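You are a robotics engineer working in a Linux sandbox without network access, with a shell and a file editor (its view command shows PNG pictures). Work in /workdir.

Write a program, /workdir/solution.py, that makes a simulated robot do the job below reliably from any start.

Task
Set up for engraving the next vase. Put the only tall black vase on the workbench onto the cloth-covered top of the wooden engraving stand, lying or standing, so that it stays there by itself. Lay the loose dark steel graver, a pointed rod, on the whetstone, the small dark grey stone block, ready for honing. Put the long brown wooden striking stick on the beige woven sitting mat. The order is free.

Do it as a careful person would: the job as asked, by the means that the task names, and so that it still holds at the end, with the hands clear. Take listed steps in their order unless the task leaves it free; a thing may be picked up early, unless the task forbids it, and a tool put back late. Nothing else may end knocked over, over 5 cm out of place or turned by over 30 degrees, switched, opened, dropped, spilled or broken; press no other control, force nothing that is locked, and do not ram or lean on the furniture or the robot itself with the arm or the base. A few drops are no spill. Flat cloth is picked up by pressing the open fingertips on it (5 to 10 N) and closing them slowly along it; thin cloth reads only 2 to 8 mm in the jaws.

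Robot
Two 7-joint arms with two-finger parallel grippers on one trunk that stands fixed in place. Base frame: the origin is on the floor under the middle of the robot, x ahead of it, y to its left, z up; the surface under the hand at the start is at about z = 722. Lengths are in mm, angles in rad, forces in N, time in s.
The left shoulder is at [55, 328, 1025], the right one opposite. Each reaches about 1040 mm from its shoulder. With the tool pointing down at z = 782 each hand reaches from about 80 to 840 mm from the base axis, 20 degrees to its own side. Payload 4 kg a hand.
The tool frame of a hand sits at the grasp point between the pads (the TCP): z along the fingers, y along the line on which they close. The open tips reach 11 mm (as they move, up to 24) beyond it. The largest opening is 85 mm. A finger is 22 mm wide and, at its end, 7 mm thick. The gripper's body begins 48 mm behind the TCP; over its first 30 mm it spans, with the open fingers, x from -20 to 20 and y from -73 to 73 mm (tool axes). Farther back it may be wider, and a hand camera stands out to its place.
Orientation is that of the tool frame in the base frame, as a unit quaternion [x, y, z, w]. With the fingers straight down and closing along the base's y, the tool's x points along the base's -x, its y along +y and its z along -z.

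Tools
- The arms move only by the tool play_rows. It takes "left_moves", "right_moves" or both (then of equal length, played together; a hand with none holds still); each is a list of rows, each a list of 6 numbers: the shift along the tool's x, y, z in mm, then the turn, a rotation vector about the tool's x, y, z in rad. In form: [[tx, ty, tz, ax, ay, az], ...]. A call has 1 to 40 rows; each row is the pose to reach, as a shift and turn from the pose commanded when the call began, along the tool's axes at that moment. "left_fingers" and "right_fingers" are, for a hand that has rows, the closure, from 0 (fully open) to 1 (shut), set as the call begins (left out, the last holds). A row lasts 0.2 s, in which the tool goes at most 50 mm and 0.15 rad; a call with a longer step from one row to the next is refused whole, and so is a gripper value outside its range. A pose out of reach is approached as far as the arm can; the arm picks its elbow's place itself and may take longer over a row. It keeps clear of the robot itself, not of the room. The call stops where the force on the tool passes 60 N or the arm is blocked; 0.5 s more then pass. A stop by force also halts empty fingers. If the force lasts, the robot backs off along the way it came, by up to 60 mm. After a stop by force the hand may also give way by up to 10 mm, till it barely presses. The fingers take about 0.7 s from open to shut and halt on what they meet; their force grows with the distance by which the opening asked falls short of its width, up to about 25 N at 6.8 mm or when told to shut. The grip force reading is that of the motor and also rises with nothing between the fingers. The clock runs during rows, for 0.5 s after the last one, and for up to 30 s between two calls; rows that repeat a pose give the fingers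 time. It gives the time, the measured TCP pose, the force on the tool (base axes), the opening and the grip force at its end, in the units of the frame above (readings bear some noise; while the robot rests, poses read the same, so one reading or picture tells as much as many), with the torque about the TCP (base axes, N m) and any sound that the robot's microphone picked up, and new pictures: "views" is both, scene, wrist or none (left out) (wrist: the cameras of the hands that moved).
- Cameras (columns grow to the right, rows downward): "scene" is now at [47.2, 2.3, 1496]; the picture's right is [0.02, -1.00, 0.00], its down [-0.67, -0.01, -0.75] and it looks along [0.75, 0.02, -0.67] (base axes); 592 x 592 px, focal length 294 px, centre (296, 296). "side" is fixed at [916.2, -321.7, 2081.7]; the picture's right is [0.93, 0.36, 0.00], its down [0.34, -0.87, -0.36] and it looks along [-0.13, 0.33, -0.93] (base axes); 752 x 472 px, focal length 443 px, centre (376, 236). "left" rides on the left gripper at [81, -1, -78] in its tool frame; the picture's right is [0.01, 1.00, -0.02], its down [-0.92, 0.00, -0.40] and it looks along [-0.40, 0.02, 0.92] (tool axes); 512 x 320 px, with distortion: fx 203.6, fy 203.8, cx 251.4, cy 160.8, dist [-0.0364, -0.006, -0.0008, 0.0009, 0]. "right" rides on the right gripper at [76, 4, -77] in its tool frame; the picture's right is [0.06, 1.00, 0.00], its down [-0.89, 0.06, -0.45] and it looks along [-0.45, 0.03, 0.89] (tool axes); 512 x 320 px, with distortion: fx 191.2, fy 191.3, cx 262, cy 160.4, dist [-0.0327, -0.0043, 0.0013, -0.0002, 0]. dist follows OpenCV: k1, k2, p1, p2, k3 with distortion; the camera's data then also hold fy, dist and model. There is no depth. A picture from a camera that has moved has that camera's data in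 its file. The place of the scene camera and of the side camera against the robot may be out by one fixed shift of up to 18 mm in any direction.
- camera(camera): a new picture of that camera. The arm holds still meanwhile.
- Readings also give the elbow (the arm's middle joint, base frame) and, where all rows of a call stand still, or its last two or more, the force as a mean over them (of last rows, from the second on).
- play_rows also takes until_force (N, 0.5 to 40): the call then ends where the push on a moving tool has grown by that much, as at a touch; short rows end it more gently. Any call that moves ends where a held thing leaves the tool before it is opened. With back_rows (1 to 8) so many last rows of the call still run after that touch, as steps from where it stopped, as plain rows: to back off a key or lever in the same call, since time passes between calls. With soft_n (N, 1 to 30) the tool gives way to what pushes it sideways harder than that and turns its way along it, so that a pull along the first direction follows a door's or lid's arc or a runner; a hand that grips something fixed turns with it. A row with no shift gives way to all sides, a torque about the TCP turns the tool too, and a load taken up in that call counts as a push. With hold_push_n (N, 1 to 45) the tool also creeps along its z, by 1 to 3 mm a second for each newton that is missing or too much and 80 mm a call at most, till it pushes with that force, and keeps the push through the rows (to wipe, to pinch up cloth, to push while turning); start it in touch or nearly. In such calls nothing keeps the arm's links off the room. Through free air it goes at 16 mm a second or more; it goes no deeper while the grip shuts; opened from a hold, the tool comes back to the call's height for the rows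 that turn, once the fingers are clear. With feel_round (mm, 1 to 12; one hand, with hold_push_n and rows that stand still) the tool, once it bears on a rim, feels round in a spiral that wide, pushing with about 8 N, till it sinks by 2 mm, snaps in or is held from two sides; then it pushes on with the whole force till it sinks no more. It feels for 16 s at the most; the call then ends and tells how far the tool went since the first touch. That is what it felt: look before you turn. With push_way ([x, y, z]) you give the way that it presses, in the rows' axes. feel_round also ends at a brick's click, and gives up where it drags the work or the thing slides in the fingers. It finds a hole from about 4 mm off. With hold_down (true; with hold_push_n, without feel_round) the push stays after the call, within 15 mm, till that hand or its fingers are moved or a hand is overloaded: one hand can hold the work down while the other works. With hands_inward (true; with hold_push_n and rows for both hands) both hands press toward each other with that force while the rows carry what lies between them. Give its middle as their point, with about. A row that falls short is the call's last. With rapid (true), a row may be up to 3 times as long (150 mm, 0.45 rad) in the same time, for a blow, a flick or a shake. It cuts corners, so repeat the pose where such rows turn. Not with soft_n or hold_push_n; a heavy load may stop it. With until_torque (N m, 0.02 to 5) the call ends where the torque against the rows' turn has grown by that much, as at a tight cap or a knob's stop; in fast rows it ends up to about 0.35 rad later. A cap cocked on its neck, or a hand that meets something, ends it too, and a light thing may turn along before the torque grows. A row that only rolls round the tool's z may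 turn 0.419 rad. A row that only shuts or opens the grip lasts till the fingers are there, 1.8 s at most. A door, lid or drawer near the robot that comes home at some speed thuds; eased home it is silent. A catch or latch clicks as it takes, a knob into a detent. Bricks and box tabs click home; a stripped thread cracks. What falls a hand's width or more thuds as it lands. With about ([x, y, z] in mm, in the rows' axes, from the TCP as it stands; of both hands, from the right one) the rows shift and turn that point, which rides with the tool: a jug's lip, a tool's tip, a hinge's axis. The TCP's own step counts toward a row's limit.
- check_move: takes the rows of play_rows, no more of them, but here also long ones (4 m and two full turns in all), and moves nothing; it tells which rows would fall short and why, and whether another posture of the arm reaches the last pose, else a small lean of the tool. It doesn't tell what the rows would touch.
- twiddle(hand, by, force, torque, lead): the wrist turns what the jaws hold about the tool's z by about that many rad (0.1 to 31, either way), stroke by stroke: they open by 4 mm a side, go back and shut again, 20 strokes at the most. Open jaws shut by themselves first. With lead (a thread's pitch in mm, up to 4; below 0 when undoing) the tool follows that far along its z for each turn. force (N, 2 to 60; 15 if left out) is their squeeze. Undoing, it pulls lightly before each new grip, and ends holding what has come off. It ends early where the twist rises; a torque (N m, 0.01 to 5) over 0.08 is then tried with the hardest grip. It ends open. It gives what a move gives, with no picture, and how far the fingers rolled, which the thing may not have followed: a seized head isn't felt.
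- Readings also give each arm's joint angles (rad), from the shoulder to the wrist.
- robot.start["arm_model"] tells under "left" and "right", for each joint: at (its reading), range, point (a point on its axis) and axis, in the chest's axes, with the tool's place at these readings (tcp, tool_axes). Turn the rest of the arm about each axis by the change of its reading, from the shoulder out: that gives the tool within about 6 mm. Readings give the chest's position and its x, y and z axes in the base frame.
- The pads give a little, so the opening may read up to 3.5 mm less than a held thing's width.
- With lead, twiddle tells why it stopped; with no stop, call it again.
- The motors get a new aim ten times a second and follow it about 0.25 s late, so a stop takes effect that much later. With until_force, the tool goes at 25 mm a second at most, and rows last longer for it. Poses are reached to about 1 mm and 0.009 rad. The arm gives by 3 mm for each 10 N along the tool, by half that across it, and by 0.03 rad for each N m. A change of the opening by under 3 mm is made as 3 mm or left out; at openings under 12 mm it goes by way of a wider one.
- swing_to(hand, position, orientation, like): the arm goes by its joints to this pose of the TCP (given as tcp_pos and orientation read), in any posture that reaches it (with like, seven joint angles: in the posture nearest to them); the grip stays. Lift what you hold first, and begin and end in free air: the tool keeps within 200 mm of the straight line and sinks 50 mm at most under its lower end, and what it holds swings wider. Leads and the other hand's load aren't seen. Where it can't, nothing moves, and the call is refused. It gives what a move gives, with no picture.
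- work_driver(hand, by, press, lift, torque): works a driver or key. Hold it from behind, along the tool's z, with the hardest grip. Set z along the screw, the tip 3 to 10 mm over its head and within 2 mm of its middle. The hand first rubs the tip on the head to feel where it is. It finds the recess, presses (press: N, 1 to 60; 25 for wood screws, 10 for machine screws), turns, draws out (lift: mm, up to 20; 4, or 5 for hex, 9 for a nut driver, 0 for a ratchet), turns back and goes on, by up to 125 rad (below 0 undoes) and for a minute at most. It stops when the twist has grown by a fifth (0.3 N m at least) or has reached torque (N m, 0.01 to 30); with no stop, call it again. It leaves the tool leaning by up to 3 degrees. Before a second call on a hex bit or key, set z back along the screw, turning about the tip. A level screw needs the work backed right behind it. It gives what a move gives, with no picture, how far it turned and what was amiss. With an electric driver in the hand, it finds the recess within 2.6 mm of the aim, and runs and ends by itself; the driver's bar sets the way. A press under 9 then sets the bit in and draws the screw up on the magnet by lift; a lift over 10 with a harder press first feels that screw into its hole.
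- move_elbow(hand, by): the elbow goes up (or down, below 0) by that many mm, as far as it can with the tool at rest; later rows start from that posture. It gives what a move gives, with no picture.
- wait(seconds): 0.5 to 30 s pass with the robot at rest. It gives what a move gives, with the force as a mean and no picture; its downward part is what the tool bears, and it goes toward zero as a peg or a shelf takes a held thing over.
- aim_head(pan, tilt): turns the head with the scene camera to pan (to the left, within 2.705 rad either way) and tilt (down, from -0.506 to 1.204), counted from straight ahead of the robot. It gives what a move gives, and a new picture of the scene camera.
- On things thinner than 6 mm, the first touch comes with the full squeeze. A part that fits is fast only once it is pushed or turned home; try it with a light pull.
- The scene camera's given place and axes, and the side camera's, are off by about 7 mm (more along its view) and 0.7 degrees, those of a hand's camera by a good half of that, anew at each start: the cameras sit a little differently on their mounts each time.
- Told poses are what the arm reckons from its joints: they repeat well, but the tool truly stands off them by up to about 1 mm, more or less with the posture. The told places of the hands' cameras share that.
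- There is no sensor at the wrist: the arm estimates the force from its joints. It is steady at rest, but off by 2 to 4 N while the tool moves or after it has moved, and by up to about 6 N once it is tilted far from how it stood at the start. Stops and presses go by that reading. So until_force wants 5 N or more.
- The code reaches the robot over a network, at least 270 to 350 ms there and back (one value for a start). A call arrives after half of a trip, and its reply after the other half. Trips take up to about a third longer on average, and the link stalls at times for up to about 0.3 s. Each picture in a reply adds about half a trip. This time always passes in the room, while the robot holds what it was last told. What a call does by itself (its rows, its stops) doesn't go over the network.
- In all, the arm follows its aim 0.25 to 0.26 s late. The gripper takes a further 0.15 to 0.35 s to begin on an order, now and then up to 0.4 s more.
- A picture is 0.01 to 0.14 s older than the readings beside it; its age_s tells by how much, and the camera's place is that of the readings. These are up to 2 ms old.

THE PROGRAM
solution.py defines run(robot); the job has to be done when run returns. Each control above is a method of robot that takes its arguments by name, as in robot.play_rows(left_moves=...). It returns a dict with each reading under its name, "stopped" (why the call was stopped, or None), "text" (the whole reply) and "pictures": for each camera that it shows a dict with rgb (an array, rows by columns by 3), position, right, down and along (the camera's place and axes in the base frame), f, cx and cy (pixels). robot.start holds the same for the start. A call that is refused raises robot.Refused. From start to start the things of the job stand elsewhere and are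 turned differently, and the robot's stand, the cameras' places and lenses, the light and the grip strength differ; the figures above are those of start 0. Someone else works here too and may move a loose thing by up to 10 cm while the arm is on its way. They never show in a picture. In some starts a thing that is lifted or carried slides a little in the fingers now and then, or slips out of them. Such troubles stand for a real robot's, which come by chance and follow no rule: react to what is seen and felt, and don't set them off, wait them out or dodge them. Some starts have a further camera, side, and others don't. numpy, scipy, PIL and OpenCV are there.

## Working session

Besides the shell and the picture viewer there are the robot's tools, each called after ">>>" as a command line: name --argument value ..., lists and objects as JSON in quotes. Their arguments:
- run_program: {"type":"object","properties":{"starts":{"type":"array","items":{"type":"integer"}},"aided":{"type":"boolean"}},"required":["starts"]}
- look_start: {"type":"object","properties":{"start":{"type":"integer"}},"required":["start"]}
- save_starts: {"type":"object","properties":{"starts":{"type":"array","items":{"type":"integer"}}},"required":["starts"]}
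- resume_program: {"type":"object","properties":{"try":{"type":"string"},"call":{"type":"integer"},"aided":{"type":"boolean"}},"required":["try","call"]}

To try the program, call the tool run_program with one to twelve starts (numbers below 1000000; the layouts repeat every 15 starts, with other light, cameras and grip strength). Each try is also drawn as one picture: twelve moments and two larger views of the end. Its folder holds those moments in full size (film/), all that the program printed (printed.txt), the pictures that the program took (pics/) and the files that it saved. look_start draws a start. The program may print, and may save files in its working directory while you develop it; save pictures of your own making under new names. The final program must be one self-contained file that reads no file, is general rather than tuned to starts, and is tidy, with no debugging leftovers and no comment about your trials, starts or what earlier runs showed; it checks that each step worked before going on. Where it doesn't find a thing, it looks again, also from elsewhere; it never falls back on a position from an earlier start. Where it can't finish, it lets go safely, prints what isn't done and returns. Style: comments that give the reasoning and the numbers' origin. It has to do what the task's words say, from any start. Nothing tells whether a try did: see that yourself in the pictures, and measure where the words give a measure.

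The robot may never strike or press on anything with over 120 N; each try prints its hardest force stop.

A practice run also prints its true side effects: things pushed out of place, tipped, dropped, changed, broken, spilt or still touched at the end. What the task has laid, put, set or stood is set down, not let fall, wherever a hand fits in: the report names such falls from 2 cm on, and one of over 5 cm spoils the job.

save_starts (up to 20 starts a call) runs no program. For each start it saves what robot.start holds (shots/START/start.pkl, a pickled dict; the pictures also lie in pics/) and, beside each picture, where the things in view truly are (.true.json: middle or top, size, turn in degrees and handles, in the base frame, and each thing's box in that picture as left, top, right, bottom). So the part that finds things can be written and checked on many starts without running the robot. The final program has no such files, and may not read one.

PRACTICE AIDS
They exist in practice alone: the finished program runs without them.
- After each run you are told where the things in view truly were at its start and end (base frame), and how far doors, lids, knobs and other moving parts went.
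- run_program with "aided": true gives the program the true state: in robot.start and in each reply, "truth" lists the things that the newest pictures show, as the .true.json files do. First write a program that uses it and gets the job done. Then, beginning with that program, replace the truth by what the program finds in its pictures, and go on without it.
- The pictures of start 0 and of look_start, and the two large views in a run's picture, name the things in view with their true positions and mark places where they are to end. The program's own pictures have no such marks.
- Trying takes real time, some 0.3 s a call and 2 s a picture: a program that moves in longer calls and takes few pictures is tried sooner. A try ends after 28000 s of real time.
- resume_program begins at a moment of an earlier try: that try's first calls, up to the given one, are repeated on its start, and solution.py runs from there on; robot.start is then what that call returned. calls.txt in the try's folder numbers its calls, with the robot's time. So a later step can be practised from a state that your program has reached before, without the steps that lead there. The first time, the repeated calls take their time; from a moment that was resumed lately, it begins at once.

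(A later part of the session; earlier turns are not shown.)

>>> run_program --starts '[11,14,12,6]' --aided true

```text
start 11: the program ran to its end; ended at 205 s after 79 calls; force stops 0; side effects: none; picture: runs/008_start11/film.png
truly, at the start (base frame, mm): plain vase middle [816.0, -322.0, 924.0], turned -59.0 degrees; engraving stand top [986.0, 214.0, 1059.0], turned -93.0 degrees; graver middle [372.0, 87.0, 726.0], turned 13.0 degrees; whetstone middle [638.0, -299.0, 731.0], turned -83.0 degrees; striking stick middle [1018.0, -96.0, 737.0], turned -66.0 degrees; sitting mat middle [630.0, 157.0, 722.0], its own corners [[522.0, 441.0, 723.0], [484.0, -113.0, 723.0], [745.0, -104.0, 723.0], [774.0, 408.0, 723.0]], 100% lying open; earphone case lid middle [537.0, -347.0, 737.0], turned to 28.0 degrees (shut 0.0, open 100.0); earphone case middle [530.0, -323.0, 732.0], turned -165.0 degrees
truly, at the end (base frame, mm): plain vase middle [816.0, -322.0, 924.0], turned -59.0 degrees; engraving stand top [986.0, 214.0, 1059.0], turned -93.0 degrees; graver middle [636.0, -290.0, 744.0], turned 97.0 degrees; whetstone middle [638.0, -298.0, 731.0], turned -83.0 degrees; striking stick middle [622.0, 159.0, 739.0], turned 86.0 degrees; sitting mat middle [630.0, 158.0, 722.0], its own corners [[522.0, 441.0, 723.0], [483.0, -113.0, 723.0], [745.0, -104.0, 723.0], [774.0, 408.0, 723.0]], 100% lying open
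truly, parts that move: earphone case lid turns from 0 (shut) to 100 (open) degrees: 28 at the start, -0 to 28 on the way, -0 at the end; earphone case lid turns from 0 (shut) to 100 (open) degrees: 28 at the start, 28 to 28 on the way, 28 at the end; earphone case lid turns from 0 (shut) to 100 (open) degrees: -0 at the start, -0 to -0 on the way, -0 at the end; dividers leg turns from 2 (shut) to 80 (open) degrees: 52 at the start, 52 to 52 on the way, 52 at the end; earphone case ring turns from 0 (shut) to 75 (open) degrees: -0 at the start, -0 to -0 on the way, -0 at the end
graver touch 22.399999999999977
graver grip 25.600000000000023 10.9 -1.0
stick plan right 5
rake None t: 128.1
left_tcp_pos: [198.6, 640.3, 1154.8]
left_orientation: [0.839, 0.544, 0.001, 0.0]
left_ft_force: [0.0, 0.2, -0.9]
left_torque: [-0.04, -0.17, 0.04]
left_gripper_width: 85.2
left_gripper_force: 0.1
left_joint angles: [-1.061, 0.059, 0.099, 1.45, -0.005, 1.632, 0.009]
left_elbow: [68.0, 355.1, 1445.0]
right_tcp_pos: [856.7, -47.7, 755.4]
right_orientation: [0.872, 0.151, 0.46, -0.078]
right_ft_force: [4.0, -1.5, 7.5]
right_torque: [0.19, 0.51, 0.41]
right_gripper_width: 0.0
right_gripper_force: 24.7
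right_joint angles: [0.335, 1.206, -0.007, 1.258, -0.007, -0.293, 0.016]
right_elbow: [432.9, -205.9, 1174.8]
right joints allow a turn about the tool's z of: [5.76, -5.934]
chest position: [-0.3, 0.1, 1024.9]
chest axes: [[1.0, 0.0, 0.0002], [0.0, 1.0, 0.0], [-0.0002, 0.0, 1.0]]
head pan, tilt: [-0.005, 0.735]
stick plan right 7
cpu 5

start 14: the program ran to its end; ended at 348 s after 137 calls; force stops 0; side effects: none; picture: runs/008_start14/film.png
truly, at the start (base frame, mm): plain vase middle [812.0, -398.0, 929.0], turned -61.0 degrees; engraving stand top [1002.0, 132.0, 1064.0], turned -95.0 degrees; graver middle [449.0, -43.0, 732.0], turned -108.0 degrees; whetstone middle [660.0, -330.0, 736.0], turned 117.0 degrees; striking stick middle [1085.0, -165.0, 743.0], turned -76.0 degrees; sitting mat middle [644.0, 89.0, 728.0], its own corners [[547.0, 376.0, 728.0], [488.0, -177.0, 728.0], [750.0, -177.0, 728.0], [797.0, 334.0, 728.0]], 100% lying open; earphone case middle [527.0, -388.0, 738.0], turned -167.0 degrees; earphone case lid middle [533.0, -412.0, 742.0], turned to 28.0 degrees (shut 0.0, open 100.0)
truly, at the end (base frame, mm): plain vase middle [812.0, -398.0, 929.0], turned -61.0 degrees; engraving stand top [1002.0, 132.0, 1064.0], turned -95.0 degrees; graver middle [664.0, -339.0, 749.0], turned -63.0 degrees; whetstone middle [660.0, -330.0, 736.0], turned 117.0 degrees; striking stick middle [639.0, 89.0, 749.0], turned 85.0 degrees; sitting mat middle [644.0, 89.0, 728.0], its own corners [[547.0, 376.0, 728.0], [488.0, -176.0, 728.0], [750.0, -176.0, 728.0], [797.0, 334.0, 728.0]], 100% lying open
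truly, parts that move: earphone case lid turns from 0 (shut) to 100 (open) degrees: 28 at the start, -0 to 28 on the way, -0 at the end; earphone case lid turns from 0 (shut) to 100 (open) degrees: 28 at the start, 28 to 28 on the way, 28 at the end; earphone case lid turns from 0 (shut) to 100 (open) degrees: -0 at the start, -0 to -0 on the way, -0 at the end; dividers leg turns from 2 (shut) to 80 (open) degrees: 52 at the start, 52 to 52 on the way, 52 at the end
_ft_force: [-2.7, 1.5, -0.3]
left_torque: [-0.33, -0.35, 0.1]
left_gripper_width: 85.3
left_gripper_force: 0.0
left_joint angles: [-1.223, 0.061, -0.072, 1.449, 0.002, 1.628, 0.002]
left_elbow: [63.9, 355.9, 1445.0]
right_tcp_pos: [909.0, -100.3, 756.5]
right_orientation: [0.794, 0.107, 0.594, -0.079]
right_ft_force: [5.7, 0.6, 5.8]
right_torque: [0.07, 0.35, -0.04]
right_gripper_width: 0.0
right_gripper_force: 21.1
right_joint angles: [0.262, 1.372, 0.002, 1.197, 0.009, -0.712, -0.005]
right_elbow: [460.0, -229.0, 1108.0]
right joints allow a turn about the tool's z of: [5.236, -5.411]
chest position: [-0.1, -0.1, 1024.6]
chest axes: [[1.0, 0.0, 0.0001], [0.0, 1.0, 0.0], [-0.0001, 0.0, 1.0]]
head pan, tilt: [-0.126, 0.716]
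stick plan right 5
rake None t: 174.0
left_tcp_pos: [198.4, 640.4, 1154.7]
left_orientation: [0.839, 0.544, 0.003, 0.001]
left_ft_force: [-2.6, 0.9, -1.0]
left_torque: [-0.34, -0.48, 0.09]
left_gripper_width: 85.3
left_gripper_force: 0.1
left_joint angles: [-1.222, 0.061, -0.07, 1.449, 0.002, 1.628, 0.002]
left_elbow: [63.9, 355.9, 1445.0]
right_tcp_pos: [909.2, -99.0, 756.9]
right_orientation: [0.792, 0.104, 0.596, -0.077]
right_ft_force: [7.1, 1.7, 8.1]
right_torque: [0.02, 0.58, -0.14]
right_gripper_width: 0.0
right_gripper_force: 19.5
right_joint angles: [0.274, 1.374, 0.016, 1.196, -0.007, -0.716, -0.01]
right_elbow: [458.9, -224.0, 1107.1]
right joints allow a turn about the tool's z of: [5.236, -5.411]
chest position: [-0.1, -0.1, 1024.6]
chest axes: [[1.0, 0.0, 0.0001], [0.0, 1.0, -0.0001], [-0.0001, 0.0001, 1.0]]
head pan, tilt: [-0.126, 0.716]
stick plan right 5
rake None t: 224.0
left_tcp_pos: [198.4, 640.4, 1154.7]
left_orientation: [0.839, 0.544, 0.003, 0.001]
left_ft_force: [-2.2, 0.1, 0.2]
left_torque: [-0.14, -0.44, 0.22]
left_gripper_width: 85.3
left_gripper_force: 0.1
left_joint angles: [-1.22, 0.061, -0.07, 1.449, 0.002, 1.628, 0.002]
left_elbow: [63.9, 355.9, 1445.0]
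right_tcp_pos: [910.8, -104.1, 776.2]
right_orientation: [0.787, 0.108, 0.602, -0.079]
right_ft_force: [7.2, 1.5, 6.9]
right_torque: [0.03, -0.2, 0.08]
right_gripper_width: 0.0
right_gripper_force: 19.9
right_joint angles: [0.237, 1.342, -0.033, 1.22, 0.019, -0.726, 0.028]
right_elbow: [460.0, -239.1, 1120.0]
right joints allow a turn about the tool's z of: [5.411, -5.411]
chest position: [-0.1, -0.1, 1024.6]
chest axes: [[1.0, 0.0, 0.0001], [0.0, 1.0, 0.0], [-0.0001, 0.0, 1.0]]
head pan, tilt: [-0.126, 0.716]
stick plan right 6
stick plan right 7
cpu 8

start 12: the program ran to its end; ended at 112 s after 48 calls; force stops 0; side effects: none; picture: runs/008_start12/film.png
truly, at the start (base frame, mm): plain vase middle [793.0, -652.0, 916.0], turned -60.0 degrees; engraving stand top [974.0, -119.0, 1051.0], turned -94.0 degrees; graver middle [308.0, -272.0, 718.0], turned 153.0 degrees; whetstone middle [428.0, -575.0, 723.0], turned 61.0 degrees; striking stick middle [1028.0, -405.0, 728.0], turned 50.0 degrees; sitting mat middle [617.0, -169.0, 715.0], its own corners [[514.0, 116.0, 715.0], [465.0, -437.0, 715.0], [727.0, -432.0, 715.0], [766.0, 79.0, 715.0]], 100% lying open
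truly, at the end (base frame, mm): plain vase middle [793.0, -652.0, 916.0], turned -60.0 degrees; engraving stand top [974.0, -119.0, 1051.0], turned -94.0 degrees; graver middle [422.0, -585.0, 735.0], turned -119.0 degrees; whetstone middle [426.0, -579.0, 723.0], turned 61.0 degrees; striking stick middle [1024.0, -401.0, 728.0], turned 48.0 degrees; sitting mat middle [617.0, -169.0, 715.0], its own corners [[514.0, 116.0, 715.0], [465.0, -437.0, 715.0], [727.0, -432.0, 715.0], [766.0, 79.0, 715.0]], 100% lying open; foil scrap middle [731.0, -538.0, 714.0], its own corners [[745.0, -517.0, 715.0], [706.0, -548.0, 715.0], [716.0, -560.0, 713.0], [755.0, -529.0, 713.0]], 100% lying open; earphone case lid middle [674.0, -519.0, 725.0], turned to -0.0 degrees (shut 0.0, open 100.0); earphone case middle [660.0, -497.0, 724.0], turned -148.0 degrees; dividers middle [854.0, -795.0, 716.0], turned 65.0 degrees; holding cord middle [858.0, -102.0, 896.0]; engraving stand middle [915.0, -58.0, 889.0], turned -94.0 degrees
truly, parts that move: earphone case lid turns from 0 (shut) to 100 (open) degrees: 28 at the start, 28 to 28 on the way, 28 at the end; earphone case lid turns from 0 (shut) to 100 (open) degrees: -0 at the start, -0 to -0 on the way, -0 at the end; earphone case lid turns from 0 (shut) to 100 (open) degrees: -0 at the start, -0 to 28 on the way, -0 at the end; earphone case ring turns from 0 (shut) to 75 (open) degrees: -0 at the start, -0 to -0 on the way, -0 at the end; dividers leg turns from 2 (shut) to 80 (open) degrees: 52 at the start, 52 to 52 on the way, 52 at the end
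graver touch 22.600000000000023
graver grip 25.5 10.8 0.1
stick plan right 5
TROUBLE the fingertips missed the stick
cpu 1

start 6: the program ran to its end; ended at 131 s after 56 calls; force stops 0; side effects: none; picture: runs/008_start6/film.png
truly, at the start (base frame, mm): plain vase middle [884.0, -242.0, 915.0], turned -51.0 degrees; engraving stand top [981.0, 312.0, 1050.0], turned -85.0 degrees; graver middle [493.0, -146.0, 717.0], turned 72.0 degrees; whetstone middle [717.0, -237.0, 722.0], turned 78.0 degrees; striking stick middle [1117.0, 19.0, 729.0], turned 18.0 degrees; sitting mat middle [636.0, 208.0, 713.0], its own corners [[491.0, 474.0, 714.0], [528.0, -80.0, 714.0], [786.0, -35.0, 714.0], [746.0, 476.0, 714.0]], 100% lying open
truly, at the end (base frame, mm): plain vase middle [884.0, -242.0, 915.0], turned -51.0 degrees; engraving stand top [981.0, 312.0, 1050.0], turned -85.0 degrees; graver middle [720.0, -227.0, 734.0], turned 78.0 degrees; whetstone middle [717.0, -236.0, 722.0], turned 78.0 degrees; striking stick middle [1196.0, -10.0, 729.0], turned 17.0 degrees; sitting mat middle [636.0, 208.0, 713.0], its own corners [[491.0, 474.0, 714.0], [528.0, -80.0, 714.0], [786.0, -35.0, 714.0], [746.0, 476.0, 714.0]], 100% lying open; foil scrap middle [805.0, -140.0, 713.0], its own corners [[816.0, -116.0, 714.0], [782.0, -153.0, 714.0], [794.0, -164.0, 712.0], [828.0, -126.0, 712.0]], 100% lying open; earphone case middle [632.0, -115.0, 722.0], turned -166.0 degrees; earphone case lid middle [638.0, -138.0, 723.0], turned to -0.0 degrees (shut 0.0, open 100.0); dividers middle [966.0, -374.0, 715.0], turned 74.0 degrees; dividers leg middle [929.0, -402.0, 717.0], turned to 52.0 degrees (shut 2.0, open 80.0); holding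 cord middle [865.0, 311.0, 895.0]; engraving stand middle [914.0, 363.0, 888.0], turned -85.0 degrees; spare graver middle [1394.0, 67.0, 780.0], turned 165.0 degrees; graver block middle [1407.0, 59.0, 737.0], turned -35.0 degrees; spare graver middle [1419.0, 50.0, 780.0], turned 165.0 degrees
truly, parts that move: earphone case lid turns from 0 (shut) to 100 (open) degrees: -0 at the start, -0 to -0 on the way, -0 at the end; earphone case lid turns from 0 (shut) to 100 (open) degrees: 28 at the start, 28 to 28 on the way, 28 at the end; earphone case lid turns from 0 (shut) to 100 (open) degrees: 28 at the start, -0 to 28 on the way, -0 at the end; earphone case ring turns from 0 (shut) to 75 (open) degrees: -0 at the start, -0 to -0 on the way, -0 at the end; dividers leg turns from 2 (shut) to 80 (open) degrees: 52 at the start, 52 to 52 on the way, 52 at the end
graver touch 22.600000000000023
graver grip 26.0 10.8 0.3
stick plan right 6
TROUBLE the jaws closed to 0 mm
cpu 4
```

```bash
cd /workdir; cat > dev/lg.sh <<'EOF'
#!/bin/bash
# compact log: lg.sh run [from [to]]
awk -v a=${2:-0} -v b=${3:-9999} '/^[0-9]+ /{n=$1} n>=a && n<=b' /workdir/runs/$1/log.txt | grep -E '^[0-9]+ |truth|^##' | grep -v -E "swing_to.*\]  $" | sed -E "s/ q=\[([^,]*), ([^,]*), [^,]*, ([^,]*),[^]]*\]/ el=\3/; s/play_rows //; s/stopped in row ([0-9]+) \([a-z]+ hand\): the force on the tool changed.*/TOUCH r\1/; s/\{'(left|right)_fingers': ([0-9.]{1,4})[0-9]*\}/f\2/; s/\{\} //; s/camera \{'camera': '([a-z]+)'\}/cam \1/; s/'until_force': /uf/; s/, / /g" | cut -c1-200
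EOF
chmod +x dev/lg.sh; dev/lg.sh 008_start14 14; echo; dev/lg.sh 008_start12 14; echo; dev/lg.sh 008_start6 40; echo;  dev/lg.sh 008_start11 44 60
```

```text
14 cam scene
17 t=57.1 right f0.47 p=[452.3 -32.5 820.9] F=[0.2 -2.2 2.0] w=45.1 el=1.662  
18 cam right
19 t=59.1 right p=[452.3 -32.8 820.9] F=[0.2 -1.0 1.2] w=45.1 el=1.653  
20 cam right
21 t=61.4 right p=[452.4 -32.3 765.9] F=[0.0 -0.9 2.4] w=45.1 el=1.682  
22 t=64.6 right {uf6} p=[452.8 -32.6 749.8] F=[-0.6 -1.0 2.1] w=45.1 el=1.693 TOUCH r12
## graver touch 21.899999999999977
23 t=65.9 right p=[452.8 -32.0 753.4] F=[-0.7 -1.3 0.0] w=45.1 el=1.691  
24 t=67.5 right f1.0 p=[452.8 -32.1 753.2] F=[-0.8 -1.4 0.0] w=10.7 el=1.691  
## graver grip 25.300000000000068 10.7 -0.0
25 t=69.2 right p=[451.9 -33.4 829.3] F=[0.3 -0.9 0.5] w=10.7 el=1.653  
   truth graver [449.0 -44.0 808.0] yaw -108.0 tilt 0
26 t=73.3 right p=[658.4 -330.6 828.9] F=[-1.7 -0.8 1.0] w=10.7 el=1.21  
   truth graver [662.0 -340.0 807.0] yaw -64.0 tilt 0
27 cam right
28 t=75.2 right p=[659.7 -330.6 828.8] F=[-1.5 -1.2 0.6] w=10.7 el=1.18  
29 t=76.7 right p=[660.8 -329.7 783.5] F=[-0.3 -2.2 1.1] w=10.7 el=1.22  
   truth graver [664.0 -339.0 762.0] yaw -63.0 tilt 0
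30 t=79.1 right {uf5} p=[660.7 -329.4 770.9] F=[0.1 -2.9 1.7] w=10.7 el=1.227 TOUCH r7
   truth graver [664.0 -339.0 749.0] yaw -63.0 tilt 1
31 t=80.6 right f0.79 p=[660.4 -329.9 770.0] F=[-0.4 -1.9 1.2] w=18.1 el=1.227  
32 t=82.1 right f0.58 p=[660.5 -329.8 770.1] F=[-0.4 -1.8 1.1] w=35.3 el=1.227  
33 t=84.4 right p=[659.8 -330.1 850.1] F=[0.4 -2.0 -0.9] w=35.3 el=1.176  
34 cam right
37 cam scene
38 cam scene
42 t=104.3 right f0.0 p=[898.0 -195.1 883.1] F=[-1.1 -2.1 2.2] w=85.3 el=1.11  
43 cam right
45 t=110.3 right f1.0 p=[998.1 -75.5 828.2] F=[0.3 -1.2 1.2] w=0.0 el=0.763  
46 cam right
47 t=112.3 right p=[998.1 -75.5 827.2] F=[0.6 -0.6 1.7] w=0.0 el=0.761  
48 cam right
## stick plan right 5
49 t=117.0 right p=[1035.0 -65.4 790.3] F=[0.1 -1.2 2.5] w=0.0 el=0.279  
50 t=119.9 right {uf5} p=[1034.8 -65.6 781.0] F=[1.1 -0.4 3.2] w=0.0 el=0.237 TOUCH r10
51 t=126.4 right {'hold_push_n': 8} p=[909.0 -100.3 756.5] F=[5.7 0.6 5.8] w=0.0 el=1.197  
   truth striking stick [1080.0 -166.0 743.0] yaw -79.0 tilt 0
## rake None t: 126.4
52 t=128.6 right p=[905.7 -101.8 818.6] F=[1.9 -1.5 0.2] w=0.0 el=1.29  
53 wait {'seconds': 1.0}
57 cam scene
61 t=152.3 right f0.0 p=[893.0 -196.4 883.0] F=[-0.3 -1.4 1.9] w=84.8 el=1.143  
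62 cam right
64 t=157.9 right f1.0 p=[998.3 -75.5 827.6] F=[2.0 -1.1 1.8] w=0.0 el=0.757  
65 cam right
66 t=160.0 right p=[998.2 -75.1 827.6] F=[1.4 -2.0 2.0] w=0.0 el=0.757  
67 cam right
## stick plan right 5
68 t=164.6 right p=[1036.3 -65.4 791.3] F=[0.4 -1.1 1.7] w=0.0 el=0.257  
69 t=167.4 right {uf5} p=[1036.7 -64.8 780.8] F=[-0.1 -0.3 3.1] w=0.0 el=0.185 TOUCH r9
70 t=174.0 right {'hold_push_n': 8} p=[909.2 -99.0 756.9] F=[7.1 1.7 8.1] w=0.0 el=1.196  
   truth striking stick [1040.0 -172.0 747.0] yaw -88.0 tilt 90
## rake None t: 174.0
71 t=176.3 right p=[905.6 -100.8 818.2] F=[0.0 -1.0 -0.4] w=0.0 el=1.29  
72 wait {'seconds': 1.0}
76 cam scene
80 t=201.8 right f0.0 p=[853.1 -202.3 875.2] F=[-0.5 -0.7 1.4] w=85.3 el=1.339  
81 cam right
83 t=208.0 right f1.0 p=[998.6 -78.1 819.2] F=[0.2 -0.7 1.9] w=0.0 el=0.749  
84 cam right
85 t=210.2 right p=[998.0 -77.2 818.8] F=[0.5 -1.4 2.2] w=0.0 el=0.754  
86 cam right
## stick plan right 5
87 t=215.3 right p=[1035.7 -67.5 784.0] F=[-0.6 -0.3 0.8] w=0.0 el=0.248  
88 t=217.5 right {uf5} p=[1036.2 -67.9 778.7] F=[1.4 0.9 2.2] w=0.0 el=0.209 TOUCH r7
89 t=224.0 right {'hold_push_n': 8} p=[910.8 -104.1 776.2] F=[7.2 1.5 6.9] w=0.0 el=1.22  
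   truth striking stick [1006.0 -179.0 747.0] yaw -33.0 tilt 90
## rake None t: 224.0
90 t=226.1 right p=[907.2 -103.2 838.3] F=[0.7 -2.4 -0.3] w=0.0 el=1.3  
91 wait {'seconds': 1.0}
95 cam scene
98 t=250.1 right f0.0 p=[817.7 -209.8 875.2] F=[-1.3 -0.7 1.8] w=85.3 el=1.496  
99 cam right
102 t=259.2 right f0.11 p=[924.2 -139.6 828.0] F=[-0.4 0.5 -0.2] w=75.2 el=0.749  
103 cam right
104 t=261.2 right p=[924.3 -139.8 828.0] F=[-1.1 1.1 -0.1] w=75.2 el=0.719  
105 cam right
## stick plan right 6
106 t=266.4 right {uf8} p=[966.2 -154.6 751.7] F=[-1.1 1.8 1.6] w=75.2 el=0.335  
107 t=268.6 right f1.0 p=[966.4 -153.1 758.6] F=[-3.5 1.8 5.4] w=36.3 el=0.311  
   truth striking stick [1008.0 -176.0 749.0] yaw -28.0 tilt 95
108 t=269.9 right p=[966.1 -153.7 759.5] F=[-1.6 4.2 5.6] w=34.9 el=0.332  
109 t=275.4 right p=[887.2 -197.7 759.8] F=[5.5 2.6 10.0] w=34.0 el=1.276  
   truth striking stick [931.0 -185.0 749.0] yaw 16.0 tilt 96
110 t=277.1 right {uf7} p=[886.6 -196.9 759.7] F=[0.9 0.5 2.0] w=34.0 el=1.278 TOUCH r4
111 t=279.1 right f0.51 p=[886.5 -197.1 759.7] F=[1.2 0.8 1.7] w=41.6 el=1.279  
112 t=280.8 right f0.03 p=[886.5 -197.1 759.7] F=[1.1 0.8 1.7] w=82.7 el=1.279  
113 t=283.1 right p=[846.9 -213.0 829.7] F=[1.6 -0.6 0.7] w=82.7 el=1.484  
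117 cam scene
120 cam right
122 t=307.9 right f0.11 p=[909.8 -189.9 836.3] F=[-0.1 0.3 1.2] w=75.6 el=0.876  
123 cam right
124 t=309.8 right p=[910.7 -189.2 834.9] F=[-1.0 0.0 2.0] w=75.6 el=0.873  
125 cam right
## stick plan right 7
126 t=315.1 right {uf8} p=[943.4 -178.9 748.1] F=[0.8 -0.3 2.1] w=75.6 el=0.616  
127 t=316.9 right f1.0 p=[944.8 -177.9 754.5] F=[-1.6 1.0 6.0] w=35.3 el=0.616  
128 t=318.6 right p=[944.4 -179.7 810.2] F=[1.6 -0.3 0.9] w=35.3 el=0.621  
   truth striking stick [930.0 -185.0 803.0] yaw 18.0 tilt 90
129 t=323.3 right p=[625.6 -144.1 810.7] F=[3.7 -3.5 -2.8] w=35.3 el=1.854  
   truth striking stick [616.0 -155.0 806.0] yaw 51.0 tilt 90
130 wait {'seconds': 1.0}
131 t=328.7 right p=[639.3 104.3 820.0] F=[3.5 -3.2 -1.1] w=35.3 el=1.178  
   truth striking stick [638.0 90.0 814.0] yaw 85.0 tilt 90
132 t=334.7 right {uf7} p=[641.7 103.1 755.3] F=[1.3 -3.4 0.7] w=35.3 el=1.164 TOUCH r25
   truth striking stick [640.0 89.0 750.0] yaw 85.0 tilt 90
133 t=336.5 right f0.50 p=[640.8 103.2 755.4] F=[1.9 -3.6 1.8] w=42.0 el=1.169  
134 t=338.2 right f0.00 p=[640.8 103.2 755.4] F=[1.9 -3.6 1.7] w=84.4 el=1.169  
135 t=341.0 right p=[637.9 71.7 847.7] F=[0.4 -1.7 1.0] w=84.4 el=1.227  
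## cpu 8

16 t=47.5 right f0.47 p=[317.4 -276.9 807.4] F=[0.5 -0.4 -0.9] w=45.5 el=2.402  
17 cam right
18 t=49.3 right p=[317.7 -277.1 808.4] F=[0.4 -0.3 -1.3] w=45.5 el=2.4  
19 cam right
20 t=51.5 right p=[317.1 -276.5 753.3] F=[0.2 -0.9 0.6] w=45.5 el=2.442  
21 t=54.7 right {uf6} p=[318.2 -276.9 735.0] F=[-0.9 0.1 0.8] w=45.5 el=2.449 TOUCH r12
## graver touch 22.600000000000023
22 t=56.0 right p=[318.4 -277.6 737.9] F=[1.1 -0.2 -0.8] w=45.5 el=2.447  
23 t=57.6 right f1.0 p=[318.2 -277.4 737.9] F=[0.2 0.4 -0.1] w=10.8 el=2.452  
## graver grip 25.5 10.8 0.1
24 t=59.9 right p=[317.6 -276.5 817.0] F=[1.8 0.1 -1.5] w=10.8 el=2.386  
   truth graver [307.0 -272.0 797.0] yaw 153.0 tilt 0
25 t=65.3 right p=[427.2 -575.0 814.2] F=[0.7 -0.6 -1.5] w=10.8 el=1.815  
   truth graver [421.0 -585.0 796.0] yaw -119.0 tilt 1
26 cam right
27 t=67.1 right p=[428.2 -575.8 816.3] F=[0.5 -0.2 -1.6] w=10.8 el=1.808  
28 t=68.6 right p=[427.8 -574.8 770.2] F=[1.4 -0.7 -0.6] w=10.8 el=1.85  
   truth graver [422.0 -585.0 752.0] yaw -119.0 tilt 0
29 t=71.0 right {uf5} p=[428.8 -575.0 754.5] F=[0.3 -0.5 -0.5] w=10.8 el=1.854 TOUCH r8
   truth graver [423.0 -585.0 736.0] yaw -119.0 tilt 0
30 t=72.6 right f0.79 p=[428.7 -575.0 754.8] F=[-0.6 0.3 -0.2] w=17.6 el=1.845  
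31 t=74.0 right f0.58 p=[428.8 -575.1 754.4] F=[0.1 -0.1 1.5] w=35.6 el=1.847  
32 t=76.3 right p=[427.0 -575.3 836.2] F=[1.2 0.3 0.3] w=35.6 el=1.801  
33 cam right
36 cam scene
37 cam scene
40 t=96.6 right f0.0 p=[839.2 -390.2 869.3] F=[1.0 1.3 0.9] w=85.1 el=1.44  
41 cam right
43 t=102.4 right f1.0 p=[938.9 -496.7 843.3] F=[-0.8 -0.3 1.2] w=0.0 el=0.658  
44 cam right
45 t=104.4 right p=[938.8 -497.1 843.2] F=[1.0 0.1 -0.1] w=0.0 el=0.639  
46 cam right
## stick plan right 5
47 t=107.7 right p=[964.1 -502.0 787.7] F=[0.7 0.1 1.3] w=0.0 el=0.394  
48 t=111.6 right {uf5} p=[963.5 -501.6 758.2] F=[1.0 -0.5 -0.1] w=0.0 el=0.394  
   truth striking stick [1024.0 -401.0 728.0] yaw 48.0 tilt 0
## TROUBLE the fingertips missed the stick
## cpu 1

43 t=96.9 left f0.0 p=[927.5 16.7 868.6] F=[0.0 -2.1 -1.7] w=85.1 el=0.445  
44 cam left
51 t=120.1 right f0.11 p=[943.7 -37.6 812.6] F=[-3.2 0.0 -1.9] w=75.6 el=0.873  
52 cam right
53 t=122.0 right p=[943.7 -37.6 812.6] F=[-3.2 0.0 -2.0] w=75.6 el=0.873  
54 cam right
## stick plan right 6
55 t=128.6 right {uf8} p=[988.4 -23.3 738.2] F=[-2.4 -0.7 0.4] w=75.6 el=0.367  
   truth striking stick [1196.0 -10.0 729.0] yaw 17.0 tilt 0
56 t=130.4 right f1.0 p=[988.6 -23.1 738.0] F=[-1.5 -1.5 -0.3] w=0.0 el=0.361  
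## TROUBLE the jaws closed to 0 mm
## cpu 4

44 cam right
46 t=112.4 right f1.0 p=[950.2 -14.8 836.8] F=[0.8 1.9 1.0] w=0.0 el=0.703  
47 cam right
48 t=114.4 right p=[950.2 -14.8 836.8] F=[0.9 1.9 1.0] w=0.0 el=0.703  
49 cam right
## stick plan right 5
50 t=118.7 right p=[980.4 -2.5 788.5] F=[2.2 -0.9 -2.0] w=0.0 el=0.321  
51 t=121.8 right {uf5} p=[982.0 -3.2 774.4] F=[3.7 0.3 0.6] w=0.0 el=0.283 TOUCH r11
52 t=128.1 right {'hold_push_n': 8} p=[856.7 -47.7 755.4] F=[4.0 -1.5 7.5] w=0.0 el=1.258  
   truth striking stick [943.0 -125.0 737.0] yaw -26.0 tilt 0
## rake None t: 128.1
53 t=130.2 right p=[855.0 -49.2 817.6] F=[1.2 1.0 0.8] w=0.0 el=1.292  
54 wait {'seconds': 1.0}
58 cam scene
```

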